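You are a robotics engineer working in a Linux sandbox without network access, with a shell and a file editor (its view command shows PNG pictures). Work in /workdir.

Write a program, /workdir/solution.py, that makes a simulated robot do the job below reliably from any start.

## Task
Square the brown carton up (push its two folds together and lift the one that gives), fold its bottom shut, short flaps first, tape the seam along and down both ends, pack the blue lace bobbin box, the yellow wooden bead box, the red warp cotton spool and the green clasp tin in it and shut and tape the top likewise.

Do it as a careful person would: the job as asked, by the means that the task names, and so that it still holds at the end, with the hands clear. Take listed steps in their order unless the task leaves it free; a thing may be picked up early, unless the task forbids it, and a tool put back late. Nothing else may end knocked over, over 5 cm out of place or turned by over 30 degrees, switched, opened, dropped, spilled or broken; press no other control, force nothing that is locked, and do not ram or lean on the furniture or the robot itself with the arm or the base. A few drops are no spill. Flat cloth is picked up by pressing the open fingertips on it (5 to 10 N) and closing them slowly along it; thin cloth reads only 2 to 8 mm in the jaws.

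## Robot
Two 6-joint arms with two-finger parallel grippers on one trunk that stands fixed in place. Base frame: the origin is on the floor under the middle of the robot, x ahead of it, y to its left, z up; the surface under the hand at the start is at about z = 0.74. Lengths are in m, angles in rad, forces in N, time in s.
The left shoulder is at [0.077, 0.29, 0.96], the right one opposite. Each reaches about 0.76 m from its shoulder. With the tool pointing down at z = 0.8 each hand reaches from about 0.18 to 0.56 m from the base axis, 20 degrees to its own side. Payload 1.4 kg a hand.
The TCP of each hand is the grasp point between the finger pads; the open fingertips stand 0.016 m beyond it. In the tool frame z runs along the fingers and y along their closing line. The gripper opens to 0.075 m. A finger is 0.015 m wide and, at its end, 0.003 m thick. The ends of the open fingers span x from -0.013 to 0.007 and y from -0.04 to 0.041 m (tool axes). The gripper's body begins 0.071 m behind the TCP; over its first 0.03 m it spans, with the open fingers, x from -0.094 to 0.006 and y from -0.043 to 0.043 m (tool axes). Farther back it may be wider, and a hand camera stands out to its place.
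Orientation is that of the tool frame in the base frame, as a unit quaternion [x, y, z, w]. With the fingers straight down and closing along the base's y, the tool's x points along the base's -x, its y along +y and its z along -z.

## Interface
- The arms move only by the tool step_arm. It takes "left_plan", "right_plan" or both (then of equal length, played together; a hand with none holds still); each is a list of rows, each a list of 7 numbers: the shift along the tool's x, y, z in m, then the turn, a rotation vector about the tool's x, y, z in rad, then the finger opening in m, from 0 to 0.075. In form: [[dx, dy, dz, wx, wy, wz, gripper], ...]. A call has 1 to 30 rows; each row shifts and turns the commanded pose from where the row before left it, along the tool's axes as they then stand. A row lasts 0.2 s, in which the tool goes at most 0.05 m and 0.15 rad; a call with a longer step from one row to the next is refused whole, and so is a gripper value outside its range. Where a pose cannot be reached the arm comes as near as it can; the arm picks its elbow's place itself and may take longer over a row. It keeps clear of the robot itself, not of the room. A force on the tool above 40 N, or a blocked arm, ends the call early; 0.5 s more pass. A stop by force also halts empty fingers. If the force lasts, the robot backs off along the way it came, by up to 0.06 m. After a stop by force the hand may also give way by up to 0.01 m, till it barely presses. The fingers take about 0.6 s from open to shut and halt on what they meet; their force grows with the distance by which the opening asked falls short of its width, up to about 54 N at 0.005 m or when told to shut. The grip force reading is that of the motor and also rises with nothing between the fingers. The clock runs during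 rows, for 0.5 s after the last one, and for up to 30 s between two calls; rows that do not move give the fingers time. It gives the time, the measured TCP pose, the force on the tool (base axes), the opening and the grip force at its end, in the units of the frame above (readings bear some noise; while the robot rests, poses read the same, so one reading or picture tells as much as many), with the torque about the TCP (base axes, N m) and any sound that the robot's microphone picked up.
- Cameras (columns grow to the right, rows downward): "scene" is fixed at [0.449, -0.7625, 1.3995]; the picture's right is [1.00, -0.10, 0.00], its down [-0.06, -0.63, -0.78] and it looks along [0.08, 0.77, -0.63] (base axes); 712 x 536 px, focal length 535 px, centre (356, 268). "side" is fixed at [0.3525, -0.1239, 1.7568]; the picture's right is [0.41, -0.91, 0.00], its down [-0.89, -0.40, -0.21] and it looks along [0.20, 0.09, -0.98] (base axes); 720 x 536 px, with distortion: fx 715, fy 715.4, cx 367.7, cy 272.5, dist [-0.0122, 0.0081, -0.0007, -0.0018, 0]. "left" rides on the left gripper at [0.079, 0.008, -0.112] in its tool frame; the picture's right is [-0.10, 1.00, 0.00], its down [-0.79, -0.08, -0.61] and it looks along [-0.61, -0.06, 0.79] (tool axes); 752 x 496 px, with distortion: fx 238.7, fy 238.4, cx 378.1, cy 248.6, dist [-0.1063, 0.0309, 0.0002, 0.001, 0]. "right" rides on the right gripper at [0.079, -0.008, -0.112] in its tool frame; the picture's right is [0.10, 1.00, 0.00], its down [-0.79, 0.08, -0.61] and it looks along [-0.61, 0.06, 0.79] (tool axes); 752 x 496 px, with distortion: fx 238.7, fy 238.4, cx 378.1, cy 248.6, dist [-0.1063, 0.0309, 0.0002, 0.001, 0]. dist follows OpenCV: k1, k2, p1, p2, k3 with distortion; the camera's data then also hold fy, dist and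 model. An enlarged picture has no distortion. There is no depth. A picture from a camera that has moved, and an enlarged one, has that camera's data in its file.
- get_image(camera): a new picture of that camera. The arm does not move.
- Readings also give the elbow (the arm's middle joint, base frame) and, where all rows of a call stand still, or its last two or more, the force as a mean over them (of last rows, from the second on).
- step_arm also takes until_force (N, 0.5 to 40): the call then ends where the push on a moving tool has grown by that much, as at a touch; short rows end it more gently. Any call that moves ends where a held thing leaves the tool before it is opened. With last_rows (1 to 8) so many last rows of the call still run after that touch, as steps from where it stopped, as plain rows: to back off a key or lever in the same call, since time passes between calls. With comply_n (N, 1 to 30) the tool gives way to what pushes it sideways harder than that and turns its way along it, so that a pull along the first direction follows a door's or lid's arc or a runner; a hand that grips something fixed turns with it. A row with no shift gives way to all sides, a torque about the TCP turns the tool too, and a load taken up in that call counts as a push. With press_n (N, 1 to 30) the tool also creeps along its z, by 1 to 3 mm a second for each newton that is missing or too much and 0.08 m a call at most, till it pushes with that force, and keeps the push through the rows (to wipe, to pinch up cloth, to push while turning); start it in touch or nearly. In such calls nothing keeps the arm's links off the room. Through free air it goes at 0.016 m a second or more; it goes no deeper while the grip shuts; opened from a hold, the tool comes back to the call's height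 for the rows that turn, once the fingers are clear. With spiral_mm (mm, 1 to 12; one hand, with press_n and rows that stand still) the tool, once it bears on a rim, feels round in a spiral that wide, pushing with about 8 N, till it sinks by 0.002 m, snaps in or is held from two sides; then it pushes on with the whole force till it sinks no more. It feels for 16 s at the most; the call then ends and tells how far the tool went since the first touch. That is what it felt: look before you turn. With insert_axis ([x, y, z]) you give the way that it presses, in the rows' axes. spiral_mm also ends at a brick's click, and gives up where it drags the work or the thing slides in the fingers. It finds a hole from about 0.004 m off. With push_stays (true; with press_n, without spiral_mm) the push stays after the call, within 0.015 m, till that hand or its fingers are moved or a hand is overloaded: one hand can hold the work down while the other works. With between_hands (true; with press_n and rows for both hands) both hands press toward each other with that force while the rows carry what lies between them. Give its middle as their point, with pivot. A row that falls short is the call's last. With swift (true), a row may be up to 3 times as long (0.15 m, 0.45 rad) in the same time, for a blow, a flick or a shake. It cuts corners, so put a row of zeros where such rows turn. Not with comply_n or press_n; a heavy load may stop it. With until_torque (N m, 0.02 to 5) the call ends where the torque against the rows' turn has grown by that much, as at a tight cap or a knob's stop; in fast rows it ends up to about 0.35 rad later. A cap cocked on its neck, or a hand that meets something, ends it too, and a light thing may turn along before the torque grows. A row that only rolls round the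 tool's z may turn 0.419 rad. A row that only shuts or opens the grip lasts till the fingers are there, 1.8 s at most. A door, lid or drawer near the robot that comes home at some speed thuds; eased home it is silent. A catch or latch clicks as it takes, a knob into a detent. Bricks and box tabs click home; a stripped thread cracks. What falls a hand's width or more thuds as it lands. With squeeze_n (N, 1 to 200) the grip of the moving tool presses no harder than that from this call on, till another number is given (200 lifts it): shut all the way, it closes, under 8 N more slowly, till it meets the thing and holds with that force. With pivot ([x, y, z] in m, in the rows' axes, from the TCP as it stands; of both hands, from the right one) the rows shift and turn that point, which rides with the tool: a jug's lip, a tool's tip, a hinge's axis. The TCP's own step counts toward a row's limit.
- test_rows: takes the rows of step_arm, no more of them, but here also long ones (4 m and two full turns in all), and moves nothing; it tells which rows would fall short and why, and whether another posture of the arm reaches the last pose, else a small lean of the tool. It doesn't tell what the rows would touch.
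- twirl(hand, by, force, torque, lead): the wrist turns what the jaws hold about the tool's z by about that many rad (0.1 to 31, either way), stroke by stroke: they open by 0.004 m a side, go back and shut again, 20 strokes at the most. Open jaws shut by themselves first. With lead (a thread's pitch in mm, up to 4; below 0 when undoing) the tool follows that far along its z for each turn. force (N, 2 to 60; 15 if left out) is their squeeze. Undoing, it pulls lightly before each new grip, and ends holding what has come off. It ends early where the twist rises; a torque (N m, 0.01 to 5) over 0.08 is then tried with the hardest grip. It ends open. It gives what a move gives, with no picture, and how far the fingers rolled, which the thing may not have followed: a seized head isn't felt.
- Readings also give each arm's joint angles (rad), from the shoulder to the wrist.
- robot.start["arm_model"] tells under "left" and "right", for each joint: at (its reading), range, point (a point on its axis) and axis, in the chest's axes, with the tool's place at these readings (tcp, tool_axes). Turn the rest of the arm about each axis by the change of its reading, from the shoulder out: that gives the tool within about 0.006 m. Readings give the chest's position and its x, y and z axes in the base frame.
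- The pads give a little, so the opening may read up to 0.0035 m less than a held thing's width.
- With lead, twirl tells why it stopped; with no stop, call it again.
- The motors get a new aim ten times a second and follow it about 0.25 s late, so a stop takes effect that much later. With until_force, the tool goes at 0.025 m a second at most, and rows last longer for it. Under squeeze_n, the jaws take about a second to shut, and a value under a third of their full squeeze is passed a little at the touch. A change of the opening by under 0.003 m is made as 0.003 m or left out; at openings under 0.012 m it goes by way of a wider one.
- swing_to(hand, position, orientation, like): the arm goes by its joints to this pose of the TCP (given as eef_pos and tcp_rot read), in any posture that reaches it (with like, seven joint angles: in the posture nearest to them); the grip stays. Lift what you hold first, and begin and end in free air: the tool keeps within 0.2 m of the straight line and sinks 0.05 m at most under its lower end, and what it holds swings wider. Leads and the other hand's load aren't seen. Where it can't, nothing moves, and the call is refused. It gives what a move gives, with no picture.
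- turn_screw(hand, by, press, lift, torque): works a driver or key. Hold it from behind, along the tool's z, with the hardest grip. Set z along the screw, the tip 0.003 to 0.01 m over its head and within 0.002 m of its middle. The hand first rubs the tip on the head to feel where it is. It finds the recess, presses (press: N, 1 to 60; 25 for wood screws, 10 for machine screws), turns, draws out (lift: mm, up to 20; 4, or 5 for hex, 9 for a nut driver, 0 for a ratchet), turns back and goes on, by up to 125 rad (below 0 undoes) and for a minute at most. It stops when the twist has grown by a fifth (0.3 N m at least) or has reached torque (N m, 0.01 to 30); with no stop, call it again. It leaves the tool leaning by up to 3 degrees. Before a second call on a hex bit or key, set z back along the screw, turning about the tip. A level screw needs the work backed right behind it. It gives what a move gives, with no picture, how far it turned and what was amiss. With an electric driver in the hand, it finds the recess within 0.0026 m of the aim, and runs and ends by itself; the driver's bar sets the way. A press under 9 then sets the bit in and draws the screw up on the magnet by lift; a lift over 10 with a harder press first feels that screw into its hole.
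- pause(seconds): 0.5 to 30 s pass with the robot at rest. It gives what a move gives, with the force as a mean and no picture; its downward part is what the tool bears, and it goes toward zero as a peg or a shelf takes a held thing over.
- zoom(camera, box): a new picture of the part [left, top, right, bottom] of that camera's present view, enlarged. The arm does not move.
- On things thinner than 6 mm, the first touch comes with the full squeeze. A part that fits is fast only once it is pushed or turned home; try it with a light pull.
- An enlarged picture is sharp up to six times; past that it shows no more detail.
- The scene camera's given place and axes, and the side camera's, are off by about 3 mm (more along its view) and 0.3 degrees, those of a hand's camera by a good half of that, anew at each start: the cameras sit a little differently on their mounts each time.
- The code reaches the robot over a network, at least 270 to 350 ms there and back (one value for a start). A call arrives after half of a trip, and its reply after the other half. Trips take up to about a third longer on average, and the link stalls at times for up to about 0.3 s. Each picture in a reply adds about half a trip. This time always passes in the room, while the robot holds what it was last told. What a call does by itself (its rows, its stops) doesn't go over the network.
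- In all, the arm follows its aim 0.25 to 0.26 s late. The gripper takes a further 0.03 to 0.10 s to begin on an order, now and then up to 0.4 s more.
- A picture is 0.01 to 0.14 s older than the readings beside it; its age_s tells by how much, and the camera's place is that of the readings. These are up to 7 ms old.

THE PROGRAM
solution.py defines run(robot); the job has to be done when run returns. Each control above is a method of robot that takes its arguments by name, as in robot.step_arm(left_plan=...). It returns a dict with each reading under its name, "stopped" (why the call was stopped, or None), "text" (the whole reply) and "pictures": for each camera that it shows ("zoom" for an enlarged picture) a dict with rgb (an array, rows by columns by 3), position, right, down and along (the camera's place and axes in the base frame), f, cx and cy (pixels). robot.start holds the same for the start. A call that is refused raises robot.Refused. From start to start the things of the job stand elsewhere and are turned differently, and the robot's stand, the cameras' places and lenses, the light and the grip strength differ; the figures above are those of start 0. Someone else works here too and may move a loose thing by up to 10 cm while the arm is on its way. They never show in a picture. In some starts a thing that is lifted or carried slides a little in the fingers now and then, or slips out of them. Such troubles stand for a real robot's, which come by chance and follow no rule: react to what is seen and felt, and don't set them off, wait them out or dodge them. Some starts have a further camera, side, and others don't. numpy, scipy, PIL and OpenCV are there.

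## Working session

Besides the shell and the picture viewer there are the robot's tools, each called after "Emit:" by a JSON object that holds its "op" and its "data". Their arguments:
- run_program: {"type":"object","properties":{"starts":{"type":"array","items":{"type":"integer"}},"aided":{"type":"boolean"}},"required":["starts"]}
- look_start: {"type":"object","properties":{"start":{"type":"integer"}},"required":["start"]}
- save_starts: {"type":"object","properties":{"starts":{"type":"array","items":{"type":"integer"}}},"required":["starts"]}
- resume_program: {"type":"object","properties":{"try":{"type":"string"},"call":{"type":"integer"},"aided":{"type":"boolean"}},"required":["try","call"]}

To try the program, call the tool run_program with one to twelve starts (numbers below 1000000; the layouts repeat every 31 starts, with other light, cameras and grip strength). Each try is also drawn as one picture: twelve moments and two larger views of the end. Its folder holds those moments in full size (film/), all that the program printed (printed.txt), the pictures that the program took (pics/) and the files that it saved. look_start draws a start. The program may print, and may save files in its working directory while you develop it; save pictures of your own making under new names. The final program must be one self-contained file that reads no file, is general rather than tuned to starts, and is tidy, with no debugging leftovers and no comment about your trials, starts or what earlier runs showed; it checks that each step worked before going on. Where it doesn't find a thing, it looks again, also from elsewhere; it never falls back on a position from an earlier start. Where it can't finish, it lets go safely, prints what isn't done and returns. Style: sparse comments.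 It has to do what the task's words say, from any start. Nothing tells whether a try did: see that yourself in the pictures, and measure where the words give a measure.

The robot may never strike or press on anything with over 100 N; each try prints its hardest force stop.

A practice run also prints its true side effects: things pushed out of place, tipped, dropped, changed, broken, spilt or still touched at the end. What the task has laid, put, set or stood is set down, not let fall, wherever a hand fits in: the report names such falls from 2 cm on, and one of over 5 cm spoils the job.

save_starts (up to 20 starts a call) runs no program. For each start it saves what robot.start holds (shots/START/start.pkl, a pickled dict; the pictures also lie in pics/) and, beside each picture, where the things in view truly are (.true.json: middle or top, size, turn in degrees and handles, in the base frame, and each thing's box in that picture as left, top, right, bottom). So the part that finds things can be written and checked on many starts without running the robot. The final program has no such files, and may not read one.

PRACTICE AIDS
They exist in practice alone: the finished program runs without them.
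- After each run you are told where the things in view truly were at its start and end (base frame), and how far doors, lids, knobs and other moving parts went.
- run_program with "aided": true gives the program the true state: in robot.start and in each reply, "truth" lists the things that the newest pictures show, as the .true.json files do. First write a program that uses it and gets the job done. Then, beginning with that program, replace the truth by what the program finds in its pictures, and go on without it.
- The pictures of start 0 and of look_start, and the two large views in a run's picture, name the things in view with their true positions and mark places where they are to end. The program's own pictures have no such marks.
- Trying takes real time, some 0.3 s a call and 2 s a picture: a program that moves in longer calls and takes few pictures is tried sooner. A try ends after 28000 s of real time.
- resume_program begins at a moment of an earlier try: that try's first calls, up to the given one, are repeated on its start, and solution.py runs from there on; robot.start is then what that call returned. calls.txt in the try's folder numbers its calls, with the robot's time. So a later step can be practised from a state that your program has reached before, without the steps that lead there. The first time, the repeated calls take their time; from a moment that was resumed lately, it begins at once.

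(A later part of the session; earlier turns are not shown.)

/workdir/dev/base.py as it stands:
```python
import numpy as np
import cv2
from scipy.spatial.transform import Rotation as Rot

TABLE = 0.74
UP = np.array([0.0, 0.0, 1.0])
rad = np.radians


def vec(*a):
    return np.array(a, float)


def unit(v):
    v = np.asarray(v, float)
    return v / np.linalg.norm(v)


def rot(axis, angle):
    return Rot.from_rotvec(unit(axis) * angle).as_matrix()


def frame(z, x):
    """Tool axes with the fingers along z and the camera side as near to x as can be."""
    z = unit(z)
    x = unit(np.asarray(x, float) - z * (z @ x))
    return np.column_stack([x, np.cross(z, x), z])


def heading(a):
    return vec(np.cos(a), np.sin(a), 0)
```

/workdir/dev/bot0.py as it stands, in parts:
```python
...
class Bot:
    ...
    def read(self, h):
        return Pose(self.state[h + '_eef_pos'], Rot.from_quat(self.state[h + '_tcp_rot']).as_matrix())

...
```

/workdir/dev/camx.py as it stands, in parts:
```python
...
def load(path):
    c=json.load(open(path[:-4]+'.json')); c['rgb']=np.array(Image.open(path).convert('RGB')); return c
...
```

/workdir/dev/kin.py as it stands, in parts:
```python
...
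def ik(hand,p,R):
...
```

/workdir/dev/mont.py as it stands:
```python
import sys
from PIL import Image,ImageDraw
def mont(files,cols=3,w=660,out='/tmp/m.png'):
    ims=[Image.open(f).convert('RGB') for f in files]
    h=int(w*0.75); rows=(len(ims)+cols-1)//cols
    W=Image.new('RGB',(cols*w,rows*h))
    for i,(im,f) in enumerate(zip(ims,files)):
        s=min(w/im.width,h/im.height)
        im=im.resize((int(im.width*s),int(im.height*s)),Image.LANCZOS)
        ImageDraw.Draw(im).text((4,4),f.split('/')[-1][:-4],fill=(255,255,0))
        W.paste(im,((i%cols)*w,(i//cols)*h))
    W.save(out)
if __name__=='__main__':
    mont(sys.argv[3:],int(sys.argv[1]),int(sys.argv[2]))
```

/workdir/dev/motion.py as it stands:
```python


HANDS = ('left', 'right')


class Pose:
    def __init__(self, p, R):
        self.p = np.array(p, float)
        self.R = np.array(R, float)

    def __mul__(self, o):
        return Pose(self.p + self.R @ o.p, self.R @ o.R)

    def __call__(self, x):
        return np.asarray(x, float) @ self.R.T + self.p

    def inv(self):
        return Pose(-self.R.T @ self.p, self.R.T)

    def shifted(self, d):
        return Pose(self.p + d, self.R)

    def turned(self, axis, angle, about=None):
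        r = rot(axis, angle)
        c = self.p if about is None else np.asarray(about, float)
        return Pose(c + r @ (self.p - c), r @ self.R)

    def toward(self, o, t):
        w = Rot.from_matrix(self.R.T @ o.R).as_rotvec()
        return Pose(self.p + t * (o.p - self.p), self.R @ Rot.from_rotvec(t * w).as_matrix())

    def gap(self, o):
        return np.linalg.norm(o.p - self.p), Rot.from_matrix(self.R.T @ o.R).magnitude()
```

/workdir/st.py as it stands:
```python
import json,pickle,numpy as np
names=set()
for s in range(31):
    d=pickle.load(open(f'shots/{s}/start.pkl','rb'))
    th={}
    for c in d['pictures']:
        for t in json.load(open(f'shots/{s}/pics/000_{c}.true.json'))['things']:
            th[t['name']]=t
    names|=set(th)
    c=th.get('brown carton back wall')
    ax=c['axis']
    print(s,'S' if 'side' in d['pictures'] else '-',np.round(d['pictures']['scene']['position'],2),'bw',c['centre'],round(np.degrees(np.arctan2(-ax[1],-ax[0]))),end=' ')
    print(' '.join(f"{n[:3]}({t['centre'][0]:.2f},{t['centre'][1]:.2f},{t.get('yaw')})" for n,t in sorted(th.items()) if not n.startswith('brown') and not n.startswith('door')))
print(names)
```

View /workdir/start0/pics/000_scene.png

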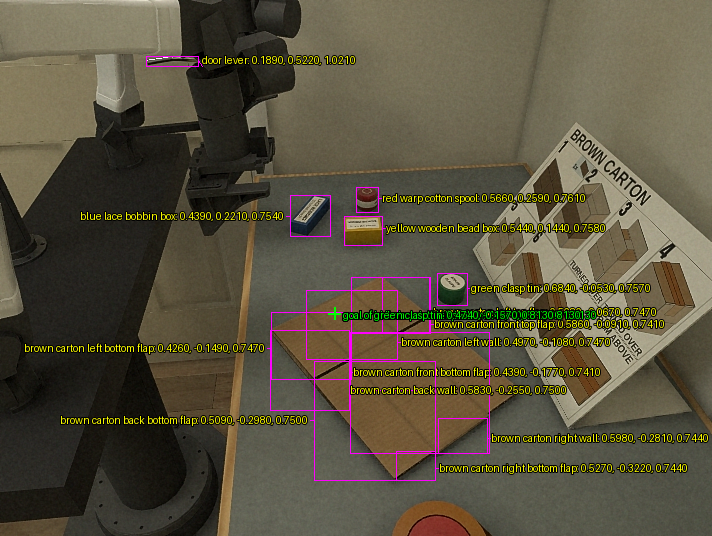

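```bash
cd /workdir; ls runs/011_start27 runs/011_start27/pics; cat runs/011_start27/log.txt | cut -c1-250; cat dev/exp1.py; python3 dev/mont.py 3 500 $(ls runs/011_start27/pics/*.png | grep -v /000_ | tail -9)
```

```text
runs/011_start27:
calls.txt
film
film.png
log.txt
pics
printed.txt
rec.pkl
solution.py

runs/011_start27/pics:
021_scene.json
021_scene.png
023_scene.json
023_scene.png
025_scene.json
025_scene.png
027_scene.json
027_scene.png
029_scene.json
029_scene.png
031_scene.json
031_scene.png
033_scene.json
033_scene.png
036_scene.json
036_scene.png
t23.8 l [0.4757 0.1653 0.7525] e [1.5 9.9 4. ] [ 2.1 -0.5 -0.1] F [-2.   8.4 10. ] o 0.0 
t23.8 r [ 0.4493 -0.1712  0.7912] e [ -2.4 -13.9  -4.3] [-3.8  0.3  1.3] F [ 3.3 -2.5 -1.1] o 0.0 
   TRUTH bb=0 bt=0 bw=172 fb=0 ft=0 lb=0 lt=0 lw=8 rb=-0 rt=-0 rw=8 k wall[0.456, -0.075, 0.778]  
t26.9 r [ 0.4456 -0.1587  0.8422] e [ -7.6 -23.9  -4.4] [-5.8  1.4  1.8] F [-3.6 -9.1  0.4] o 0.0 
   TRUTH bb=0 bt=0 bw=174 fb=0 ft=0 lb=0 lt=0 lw=6 rb=-0 rt=-0 rw=6 k wall[0.453, -0.067, 0.813]  
t30.1 r [ 0.4544 -0.0804  0.8824] e [-3.2 -8.2 -0.5] [-2.2  0.2  0.6] F [-5.6 -4.9  0.7] o 0.0 
   TRUTH bb=0 bt=0 bw=108 ft=0 lb=0 lt=0 lw=72 rb=-0 rt=-0 rw=72 carton[0.467, 0.059, 0.742] -95.0 0 k wall[0.463, 0.016, 0.878]  
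t32.5 r [ 0.4603 -0.0368  0.8874] e [-0.2 -5.6 -0.2] [-1.2 -0.2  0.5] F [-6.8 -5.4 -0.5] o 0.0 
   TRUTH bb=0 bt=0 bw=90 ft=0 lb=0 lt=0 lw=90 rb=-0 rt=-0 rw=90 carton[0.468, 0.059, 0.743] -94.0 1 k wall[0.468, 0.059, 0.886]  
t34.8 r [0.4959 0.0062 0.8859] e [32.7 -0.9  5.1] [ 0.2 -8.9  1.6] F [-11.2 -15.    9.6] o 0.0 
   TRUTH bt=-1 bw=45 fb=0 ft=0 lb=0 lt=2 lw=135 rb=-0 rt=-0 rw=135 carton[0.472, 0.009, 0.753] -93.0 7 k wall[0.477, 0.095, 0.867]  
t39.1 r [ 0.4543 -0.1119  0.8671] e [-0.6 -1.  -1.8] [-0.5  0.2 -0.1] F [5.2 2.  0.9] o 0.0 
   TRUTH bb=0 bt=-1 bw=132 ft=0 lb=0 lt=1 lw=48 rb=-0 rt=-0 rw=48 carton[0.462, 0.058, 0.741] -97.0 0 k wall[0.451, -0.036, 0.848]  
t42.4 r [ 0.45   -0.1918  0.9163] e [ 0.7 -1.1 -2.6] [-0.4  0.2 -0.2] F [ 0.6  0.5 -0.9] o 0.0 
   TRUTH bt=-1 bw=130 fb=0 ft=0 lb=0 lt=1 lw=50 rb=-0 rt=-0 rw=50 carton[0.462, 0.057, 0.742] -97.0 0 k wall[0.451, -0.032, 0.853]  
   TRUTH bt=-1 bw=130 fb=0 ft=0 lb=0 lt=1 lw=50 rb=-0 rt=-0 rw=50 carton[0.462, 0.057, 0.742] -97.0 0 k wall[0.451, -0.032, 0.853]  
from PIL import Image
np.set_printoptions(precision=4,suppress=True,linewidth=200)
def meas(r,h): return Pose(r[h+'_eef_pos'],Rot.from_quat(r[h+'_tcp_rot']).as_matrix())
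def run(robot):
    r=robot.start
    def z(cam, box, name):
        r = robot.zoom(camera=cam, box=box)
    def go(h,cur,T,g,step=0.03,**k):
        d,a=cur.gap(T); n=int(max(1,np.ceil(d/step),np.ceil(a/0.14)))
        rows=[];last=cur
        for i in range(1,n+1):
            P=cur.toward(T,i/n); D=last.inv()*P; last=P
            rows.append([*D.p,*Rot.from_matrix(D.R).as_rotvec(),g])
        r=robot.step_arm(**{h+'_plan':[[float(x) for x in w] for w in rows]},**k)
        M=meas(r,h)
        print(h,'t',r['time'],'err',M.p-T.p,Rot.from_matrix(M.R@T.R.T).as_rotvec(),r[h+'_ft_force'],r['stopped'])
        return r
    z('side',[420,400,620,536],'g')
    z('scene',[215,410,425,536],'g')
    D=frame([0,0,-1],[-1,0,0])
    cur=meas(r,'right')
    for T in [Pose([0.45,-0.3,0.95],D),Pose([0.45,-0.3,0.95],D),Pose([0.45,-0.3,0.95],D),Pose([0.35,-0.3,0.85],D),Pose([0.35,-0.3,0.85],D),Pose([0.45,-0.3,0.95],D),Pose([0.35,-0.3,0.85],D),Pose([0.45,-0.3,0.95],D),Pose([0.6,-0.38,0.93],frame([0.5,0,-1],[-1,0,0]))]:
        r=go('right',cur,T,0.075); cur=T
    robot.get_image(camera='right')
    z('right',[300,150,480,300],'g')
    T=Pose([0.66,-0.30,0.85],frame([0.6,-0.5,-1],[-1,0,0]))
    r=go('right',cur,T,0.075); cur=T
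    robot.get_image(camera='right')
    T=Pose([0.5,-0.45,1.0],frame([1,0,0],[0,0,-1]))
    r=go('right',cur,T,0.075); cur=T
    robot.get_image(camera='scene');robot.get_image(camera='side')
```

View /tmp/m.png

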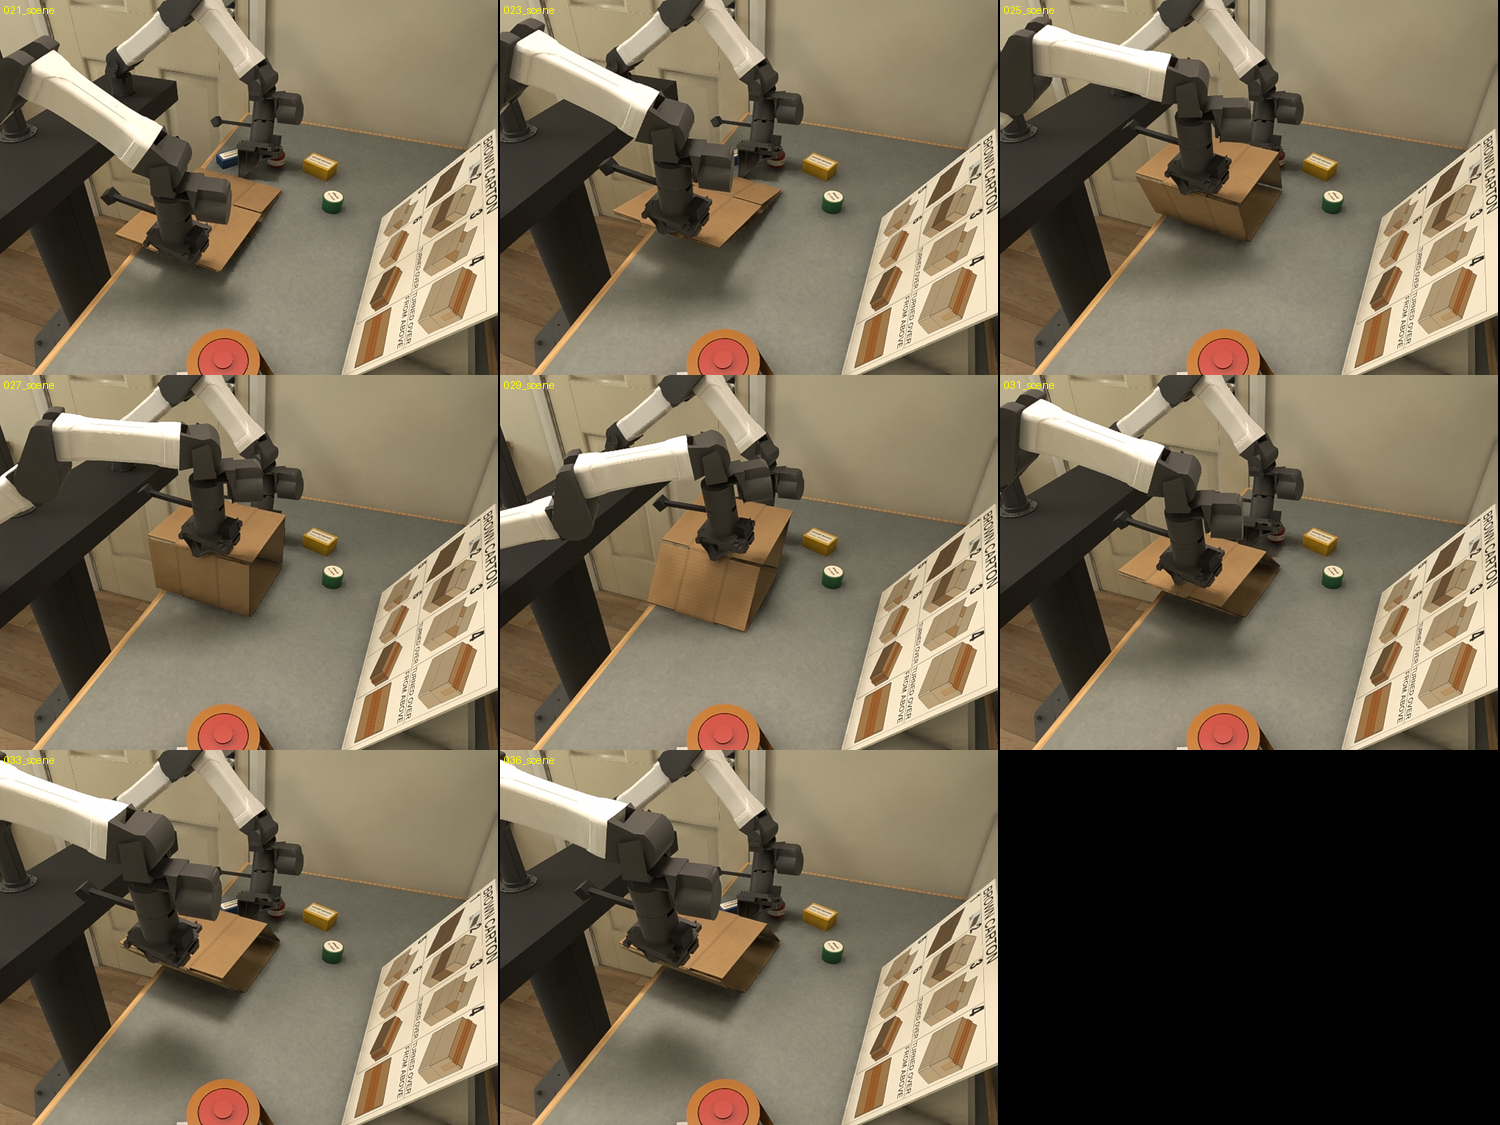

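```bash
cd /workdir; ls runs/002_start1/pics runs/004_start17/pics runs/005_start29/pics | grep png; python3 dev/mont.py 3 600 $(ls runs/004_start17/pics/*.png | grep -v /000_ | head -6)
```

```text
000_left.png
000_right.png
000_scene.png
000_side.png
000_left.png
000_right.png
000_scene.png
000_side.png
001_zoom.png
002_zoom.png
003_zoom.png
004_side.png
000_left.png
000_right.png
000_scene.png
000_side.png
001_zoom.png
002_zoom.png
014_right.png
015_zoom.png
018_right.png
020_scene.png
021_side.png
```

View /tmp/m.png

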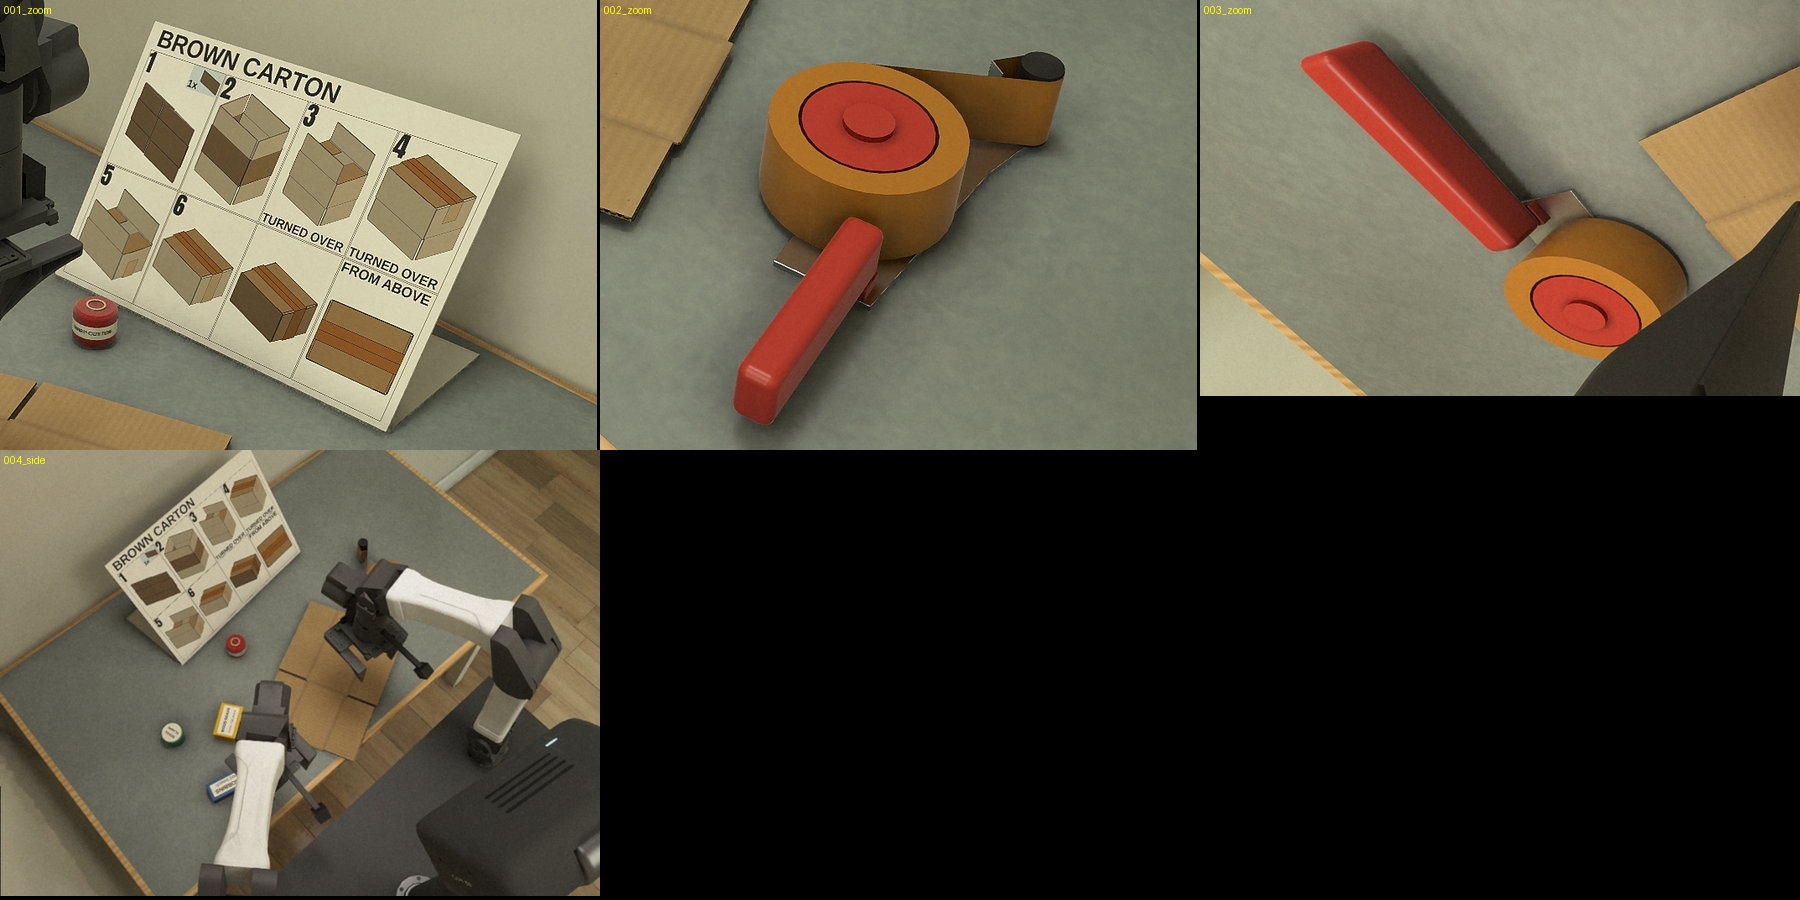

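```bash
cd /workdir/dev; cat > search1.py <<'E'
from kin import *
from motion import Pose
import itertools
def gunpose(roller,T,lam):
    h=np.cos(lam)*UP+np.sin(lam)*T; u=-h; n=np.cross(UP,T); v=np.cross(n,u)
    R=np.column_stack([u,v,n]); return Pose(roller,R)   # origin: roller centre
def grip(gu,t,flip=False):
    z=vec(np.sin(t),0,-np.cos(t))
    return Pose(vec(gu-0.1415,0.033,0),frame(z,[1,0,0] if flip else [-1,0,0]))
def keys(c,T,top):
    c=vec(*c,top)
    return [(c-0.112*T-0.05*UP,0),(c-0.112*T,0),(c-0.08*T+0.012*UP,30),(c+0.1*T+.012*UP,55),(c+0.112*T-0.07*UP,55),(c+0.112*T-0.07*UP,35)]
res=[]
for flip in (False,True):
  res=[]
  for t,gu,psi,x,y in itertools.product(range(-30,61,15),(-0.045,),range(0,360,10),(0.35,0.4,0.45,0.5),(-0.3,-0.2,-0.1)):
    T=heading(rad(psi)); g=grip(gu,rad(t),flip); ms=[]
    for top in (0.84,0.91):
        m=9
        for r,l in keys((x,y),T,top):
            P=gunpose(r,T,rad(l))*g
            m=min(m,ik('right',P.p,P.R)[1])
        ms.append(m)
    res.append((min(ms),ms,t,gu,psi,x,y))
  res.sort(key=lambda r:-r[0])
  print('flip',flip)
  for r in res[:14]: print(np.round(np.degrees(r[1]),0),r[2:])
E
python3 search1.py
```

```text
Traceback (most recent call last):
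  File "/workdir/dev/search1.py", line 17, in <module>
    T=heading(rad(psi)); g=grip(gu,rad(t),flip); ms=[]
                           ~~~~^^^^^^^^^^^^^^^^
  File "/workdir/dev/search1.py", line 9, in grip
    return Pose(vec(gu-0.1415,0.033,0),frame(z,[1,0,0] if flip else [-1,0,0]))
  File "/workdir/dev/motion.py", line 8, in __init__
    self.p = np.array(p, float)
             ^^
NameError: name 'np' is not defined. Did you mean: 'p'?
```

```bash
cd /workdir/dev; cat > lib.py <<'E'
from kin import *
exec(open('/workdir/dev/motion.py').read())
np.set_printoptions(precision=4,suppress=True,linewidth=200)
E
sed -i 's/^from kin import \*/from lib import */; /from motion/d' search1.py; time python3 search1.py
```

```text
flip False
[-8. -4.] (15, -0.045, 170, 0.4, -0.2)
[  4. -13.] (15, -0.045, 190, 0.35, -0.1)
[-13. -14.] (45, -0.045, 160, 0.45, -0.2)
[ -9. -14.] (15, -0.045, 170, 0.45, -0.2)
[-14. -14.] (30, -0.045, 150, 0.5, -0.2)
[-15. -15.] (30, -0.045, 160, 0.5, -0.1)
[-17. -17.] (45, -0.045, 150, 0.5, -0.2)
[-14. -18.] (45, -0.045, 140, 0.5, -0.3)
[-19. -19.] (30, -0.045, 160, 0.45, -0.1)
[-20. -13.] (30, -0.045, 170, 0.4, -0.2)
[-18. -22.] (30, -0.045, 170, 0.45, -0.2)
[ -7. -22.] (30, -0.045, 190, 0.35, -0.1)
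[-22. -22.] (30, -0.045, 130, 0.5, -0.3)
[-18. -22.] (45, -0.045, 190, 0.35, -0.1)
flip True
[37. 37.] (15, -0.045, 120, 0.5, -0.1)
[35. 35.] (15, -0.045, 110, 0.5, -0.2)
[33. 33.] (30, -0.045, 110, 0.5, -0.3)
[32. 32.] (30, -0.045, 120, 0.5, -0.2)
[31. 36.] (15, -0.045, 100, 0.5, -0.3)
[31. 31.] (15, -0.045, 120, 0.45, -0.1)
[34. 31.] (30, -0.045, 140, 0.45, -0.1)
[30. 30.] (15, -0.045, 130, 0.4, -0.1)
[30. 30.] (15, -0.045, 100, 0.45, -0.3)
[30. 30.] (15, -0.045, 110, 0.5, -0.1)
[29. 29.] (15, -0.045, 90, 0.5, -0.3)
[29. 29.] (15, -0.045, 110, 0.45, -0.2)
[29. 31.] (30, -0.045, 130, 0.45, -0.2)
[28. 28.] (15, -0.045, 100, 0.5, -0.2)
real	0m7.911s
user	0m8.061s
sys	0m0.042s
```

```bash
cd /workdir; python3 st.py | cut -c1-220; python3 - <<'E'
import json
for c in ('scene','side'):
  for t in json.load(open(f'/workdir/shots/17/pics/000_{c}.true.json'))['things']:
    if 'gun' in t['name']: print(t)
E
```

```text
0 S [ 0.45 -0.76  1.4 ] bw [0.583, -0.255, 0.75] 30 blu(0.44,0.22,-117.0) gre(0.68,-0.05,-70.0) red(0.57,0.26,95.0) yel(0.54,0.14,-2.0)
1 S [ 0.34 -0.68  1.57] bw [0.416, -0.253, 0.75] -10 blu(0.45,0.21,10.0) gre(0.53,0.12,14.0) red(0.37,0.14,-70.0) yel(0.62,0.05,-94.0)
2 S [ 0.21 -0.6   1.51] bw [0.333, -0.136, 0.75] -37 blu(0.32,0.30,145.0) gre(0.48,0.27,-60.0) red(0.42,0.18,88.0) yel(0.55,0.17,-116.0)
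3 S [ 0.23 -1.    1.58] bw [0.523, -0.194, 0.75] 15 blu(0.41,0.13,-137.0) gre(0.50,0.24,-32.0) red(0.56,0.11,-31.0) yel(0.70,0.04,40.0)
4 S [ 0.37 -0.76  1.41] bw [0.494, -0.27, 0.75] -11 blu(0.64,0.07,88.0) gre(0.55,0.24,-101.0) red(0.44,0.15,-101.0) yel(0.66,0.19,109.0)
5 S [-0.13 -1.3   1.75] bw [0.413, -0.235, 0.75] -17 blu(0.41,0.17,71.0) gre(0.54,0.20,111.0) red(0.55,0.10,39.0) yel(0.64,-0.00,157.0)
6 S [ 0.16 -0.7   1.36] bw [0.445, -0.19, 0.75] 0 blu(0.37,0.21,80.0) gre(0.47,0.11,-9.0) red(0.58,0.09,24.0) yel(0.63,0.24,33.0)
7 S [ 0.15 -0.85  1.88] bw [0.495, -0.29, 0.75] 0 blu(0.33,0.07,-85.0) gre(0.46,0.21,23.0) red(0.53,-0.00,175.0) yel(0.61,0.13,71.0)
8 S [ 0.27 -0.69  1.32] bw [0.428, -0.165, 0.75] -27 blu(0.48,0.26,-93.0) gre(0.42,0.13,24.0) red(0.68,0.24,-90.0) yel(0.57,0.17,-28.0)
9 S [ 0.18 -1.04  1.59] bw [0.507, -0.204, 0.75] 40 blu(0.32,0.10,-13.0) gre(0.61,0.03,39.0) red(0.46,0.13,-90.0) yel(0.35,0.19,14.0)
10 S [ 0.3  -0.8   1.43] bw [0.445, -0.264, 0.75] 15 blu(0.42,0.16,-23.0) gre(0.66,0.02,-102.0) red(0.62,0.12,-64.0) yel(0.48,0.04,31.0)
11 S [ 0.   -0.65  1.34] bw [0.413, -0.191, 0.75] 28 blu(0.34,0.13,88.0) gre(0.43,0.09,-116.0) red(0.41,0.25,-138.0) yel(0.51,0.15,-101.0)
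12 S [ 0.33 -0.61  1.54] bw [0.431, -0.273, 0.75] -14 blu(0.64,0.04,-128.0) gre(0.49,0.28,159.0) red(0.63,0.24,159.0) yel(0.52,0.07,40.0)
13 S [ 0.1  -0.54  1.42] bw [0.47, -0.155, 0.75] -6 blu(0.74,0.23,-136.0) gre(0.57,0.17,-127.0) red(0.36,0.24,152.0) yel(0.55,0.38,141.0)
14 S [0.76 0.42 1.54] bw [0.517, -0.217, 0.75] -1 blu(0.43,0.11,13.0) gre(0.42,0.20,7.0) red(0.61,-0.44,-1.0) red(0.70,0.19,-1.0) yel(0.54,0.11,-75.0)
15 S [ 0.21 -0.65  1.55] bw [0.426, -0.208, 0.75] -18 blu(0.31,0.17,81.0) gre(0.52,0.21,-103.0) red(0.42,0.13,-64.0) yel(0.59,0.20,-84.0)
16 S [ 0.34 -0.72  1.34] bw [0.504, -0.245, 0.75] -4 blu(0.46,0.17,-130.0) gre(0.60,0.07,-155.0) red(0.62,0.30,109.0) yel(0.60,0.17,-123.0)
17 S [-0.23 -0.95  1.51] bw [0.446, -0.283, 0.75] 25 blu(0.38,0.10,76.0) gre(0.55,0.14,13.0) red(0.47,-0.50,16.0) red(0.62,-0.10,-52.0) yel(0.48,0.03,-54.0)
18 S [ 0.23 -0.72  1.52] bw [0.419, -0.257, 0.75] -59 blu(0.36,0.07,94.0) gre(0.41,0.19,-77.0) red(0.54,0.13,-39.0) yel(0.58,0.02,20.0)
19 S [-0.06 -0.81  1.4 ] bw [0.249, -0.291, 0.75] -63 blu(0.62,0.06,108.0) gre(0.48,0.02,-154.0) red(0.34,-0.00,-71.0) yel(0.57,-0.07,-60.0)
20 S [ 0.18 -0.58  1.53] bw [0.526, -0.186, 0.75] 38 blu(0.39,0.22,-151.0) gre(0.45,0.12,43.0) red(0.60,0.13,-28.0) yel(0.58,0.24,-93.0)
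21 S [ 0.19 -0.65  1.4 ] bw [0.495, -0.14, 0.75] 0 blu(0.37,0.20,99.0) gre(0.68,0.20,8.0) red(0.51,0.15,149.0) yel(0.52,0.28,-80.0)
22 S [ 0.23 -0.76  1.82] bw [0.409, -0.224, 0.75] 9 blu(0.36,0.19,101.0) gre(0.60,0.30,81.0) red(0.50,0.13,-48.0) yel(0.38,0.34,86.0)
23 S [ 0.09 -0.59  1.33] bw [0.399, -0.143, 0.75] 2 blu(0.33,0.26,-83.0) gre(0.65,0.12,12.0) red(0.50,0.29,161.0) yel(0.46,0.37,-13.0)
24 S [ 0.71 -0.44  1.62] bw [0.395, -0.24, 0.75] 0 blu(0.35,0.22,-176.0) gre(0.49,0.20,-168.0) red(0.41,-0.49,10.0) red(0.26,0.11,-59.0) yel(0.60,0.14,-154.0)
25 S [ 0.62 -0.58  1.48] bw [0.431, -0.199, 0.75] 11 blu(0.41,0.27,134.0) gre(0.56,0.23,-91.0) red(0.39,0.16,-52.0) yel(0.58,0.13,-104.0)
26 S [ 0.63 -0.55  1.54] bw [0.534, -0.125, 0.75] 68 blu(0.34,0.32,39.0) gre(0.60,0.25,48.0) red(0.46,0.13,41.0) yel(0.51,0.25,67.0)
27 S [ 0.79 -0.66  1.37] bw [0.462, -0.084, 0.75] -3 blu(0.44,0.24,-130.0) gre(0.72,0.13,-51.0) red(0.54,0.26,105.0) yel(0.66,0.26,-20.0)
28 S [ 0.71 -0.39  1.6 ] bw [0.515, -0.184, 0.75] 10 blu(0.38,0.17,-75.0) gre(0.38,0.30,79.0) red(0.51,-0.42,-11.0) red(0.46,0.12,93.0) yel(0.61,0.33,-130.0)
29 S [ 0.66 -0.52  1.63] bw [0.573, -0.007, 0.75] 105 blu(0.34,0.20,-113.0) gre(0.42,0.35,96.0) red(0.54,-0.38,11.0) red(0.56,0.25,-72.0) yel(0.45,0.24,31.0)
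30 S [ 0.14 -0.68  1.43] bw [0.302, -0.115, 0.75] -3 blu(0.36,0.20,11.0) gre(0.43,0.31,-46.0) red(0.54,0.26,150.0) yel(0.49,0.11,-91.0)
{'brown carton left bottom flap', 'red tape gun', 'yellow wooden bead box', 'brown carton front bottom flap', 'brown carton right top flap', 'brown carton inside', 'brown carton front top flap', 'door', 'brown carton bac
{'name': 'red tape gun', 'centre': [0.465, -0.5, 0.769], 'size': [0.307, 0.125, 0.058], 'yaw': 16.0, 'tilt': 0, 'foot_top_z': [0.74, 0.798], 'handles': [[0.38, -0.542, 0.769]], 'box': [497, 349, 623, 491]}
{'name': 'red tape gun', 'centre': [0.465, -0.5, 0.769], 'size': [0.307, 0.125, 0.058], 'yaw': 16.0, 'tilt': 0, 'foot_top_z': [0.74, 0.798], 'handles': [[0.38, -0.542, 0.769]], 'box': [428, 106, 480, 149]}
```

```bash
cd /workdir; python3 dev/mont.py 4 480 shots/{27,17,4,9}/pics/000_scene.png shots/{27,17,4,9}/pics/000_side.png
```

```text
(no output)
```

View /tmp/m.png

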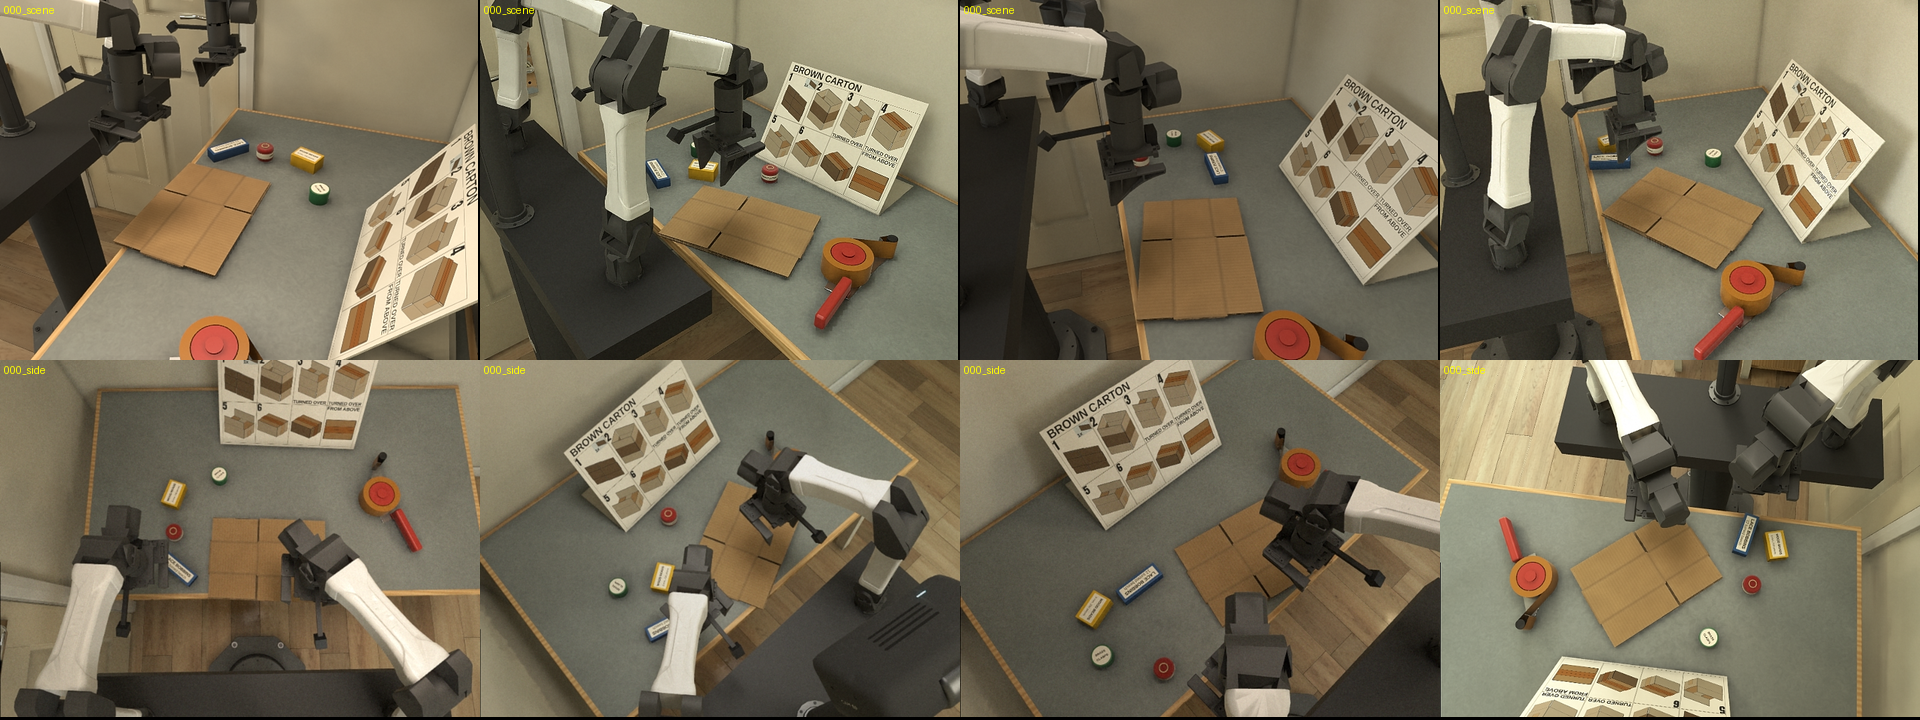

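```bash
cd /workdir; python3 - <<'E'
import pickle,glob
seen=set()
for f in sorted(glob.glob('runs/*/rec.pkl')):
    for c,s in pickle.load(open(f,'rb')):
        for l in s['text'].split('\n'):
            if not l.startswith(('time','left_','right_','chest')):
                k=l[:25]
                if k not in seen: seen.add(k); print(f[5:8],s['stopped'],'|',l[:400])
E
cat dev/stiff.py | head -30
```

```text
010 None | left joints allow a turn about the tool's z of: [2.094, -2.094]
010 None | right joints allow a turn about the tool's z of: [1.92, -2.269]
013 stopped in row 3 (left hand): the force on the tool passed its limit at 40 N (the readings are from after the stop); the commanded pose is now the measured one | stops so far: 1, the hardest at 40 N
013 stopped in row 3 (left hand): the force on the tool passed its limit at 40 N (the readings are from after the stop); the commanded pose is now the measured one | stopped in row 3 (left hand): the force on the tool passed its limit at 40 N (the readings are from after the stop); the commanded pose is now the measured one
013 stopped in row 6 (left hand): the force on the tool passed its limit at 40 N (the readings are from after the stop); the commanded pose is now the measured one | stops so far: 2, the hardest at 40 N
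013 stopped in row 6 (left hand): the force on the tool passed its limit at 40 N (the readings are from after the stop); the commanded pose is now the measured one | stopped in row 6 (left hand): the force on the tool passed its limit at 40 N (the readings are from after the stop); the commanded pose is now the measured one
014 None | right hand out of reach, approached as far as the arm can: row 4 (row 4: joint 4 at its end (1 is at the shoulder); short by 0.003 m and 0.035 rad)
import pickle,sys
from kin import *
np.set_printoptions(precision=2,suppress=True,linewidth=200)
model=pickle.load(open('/workdir/shots/0/start.pkl','rb'))['arm_model']
for cmd,st in pickle.load(open(sys.argv[1]+'/rec.pkl','rb')):
    for h in sys.argv[2:]:
        q=np.array(st[h+'_joint angles']); P,Q,pts=fk(model[h],q,allf=True)
        qc,_=ik(h,*cmd[h]); F=np.array(st[h+'_ft_force']);M=np.array(st[h+'_moment'])
        tau=np.array([a@(np.cross(P-p,F)+M) for i,(p,a) in enumerate(pts) if i!=2])
        dq=np.delete(q,2)-qc
        print(h[0],'dq mrad',np.round(dq*1000),'tau',tau,'k',np.round(tau/dq))
```

```bash
cd /workdir; head -5 runs/011_start27/calls.txt; tail -3 runs/011_start27/calls.txt; cat runs/011_start27/printed.txt | head; python3 - <<'E'
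import pickle
d=pickle.load(open('/workdir/shots/17/start.pkl','rb'))
print(d.keys()); print(d['arm_model']['right'])
E
```

```text
1 2.2 s step_arm
2 3.9 s step_arm
3 6.1 s step_arm
4 8.2 s step_arm
5 8.6 s zoom
28 42.8 s get_image
29 48.8 s pause
30 49.1 s get_image
dict_keys(['stopped', 'text', 'time', 'left_eef_pos', 'left_tcp_rot', 'left_ft_force', 'left_moment', 'left_opening', 'left_gripper_force', 'left_joint angles', 'left_elbow', 'right_eef_pos', 'right_tcp_rot', 'right_ft_force', 'right_moment', 'right_opening', 'right_gripper_force', 'right_joint angles', 'right_elbow', 'chest position', 'chest axes', 'pictures', 'arm_model'])
{'at': [0.20857, 0.1384, 0.0, 1.78949, 1.21353, 1.56451, 0.20385], 'range': [[-2.58309, 3.01942], [-1.53589, 2.05949], [0.0, 0.0], [0.03491, 3.05433], [-1.53589, 1.53589], [0.03491, 3.10669], [-2.05949, 2.05949]], 'point': [[0.06, -0.3, -0.0409], [0.0796, -0.2958, 0.0], [0.0796, -0.2958, 0.0], [0.1152, -0.2883, 0.2615], [0.3603, -0.2364, 0.2321], [0.3989, -0.2283, 0.1581], [0.3603, -0.2362, 0.1228]], 'axis': [[0.0, 0.0, 1.0], [-0.207, 0.9783, 0.0], [0.0, 0.0, 0.0], [-0.207, 0.9783, 0.0], [-0.207, 0.9783, 0.0], [-0.9783, -0.207, -0.0002], [-0.0011, 0.0062, -1.0]], 'slides': [False, False, False, False, False, False, False], 'tcp': [0.3161, -0.2356, -0.0082], 'tool_axes': [[-1.0, -0.0047, 0.0011], [-0.0047, 1.0, 0.0062], [-0.0011, 0.0062, -1.0]]}
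```

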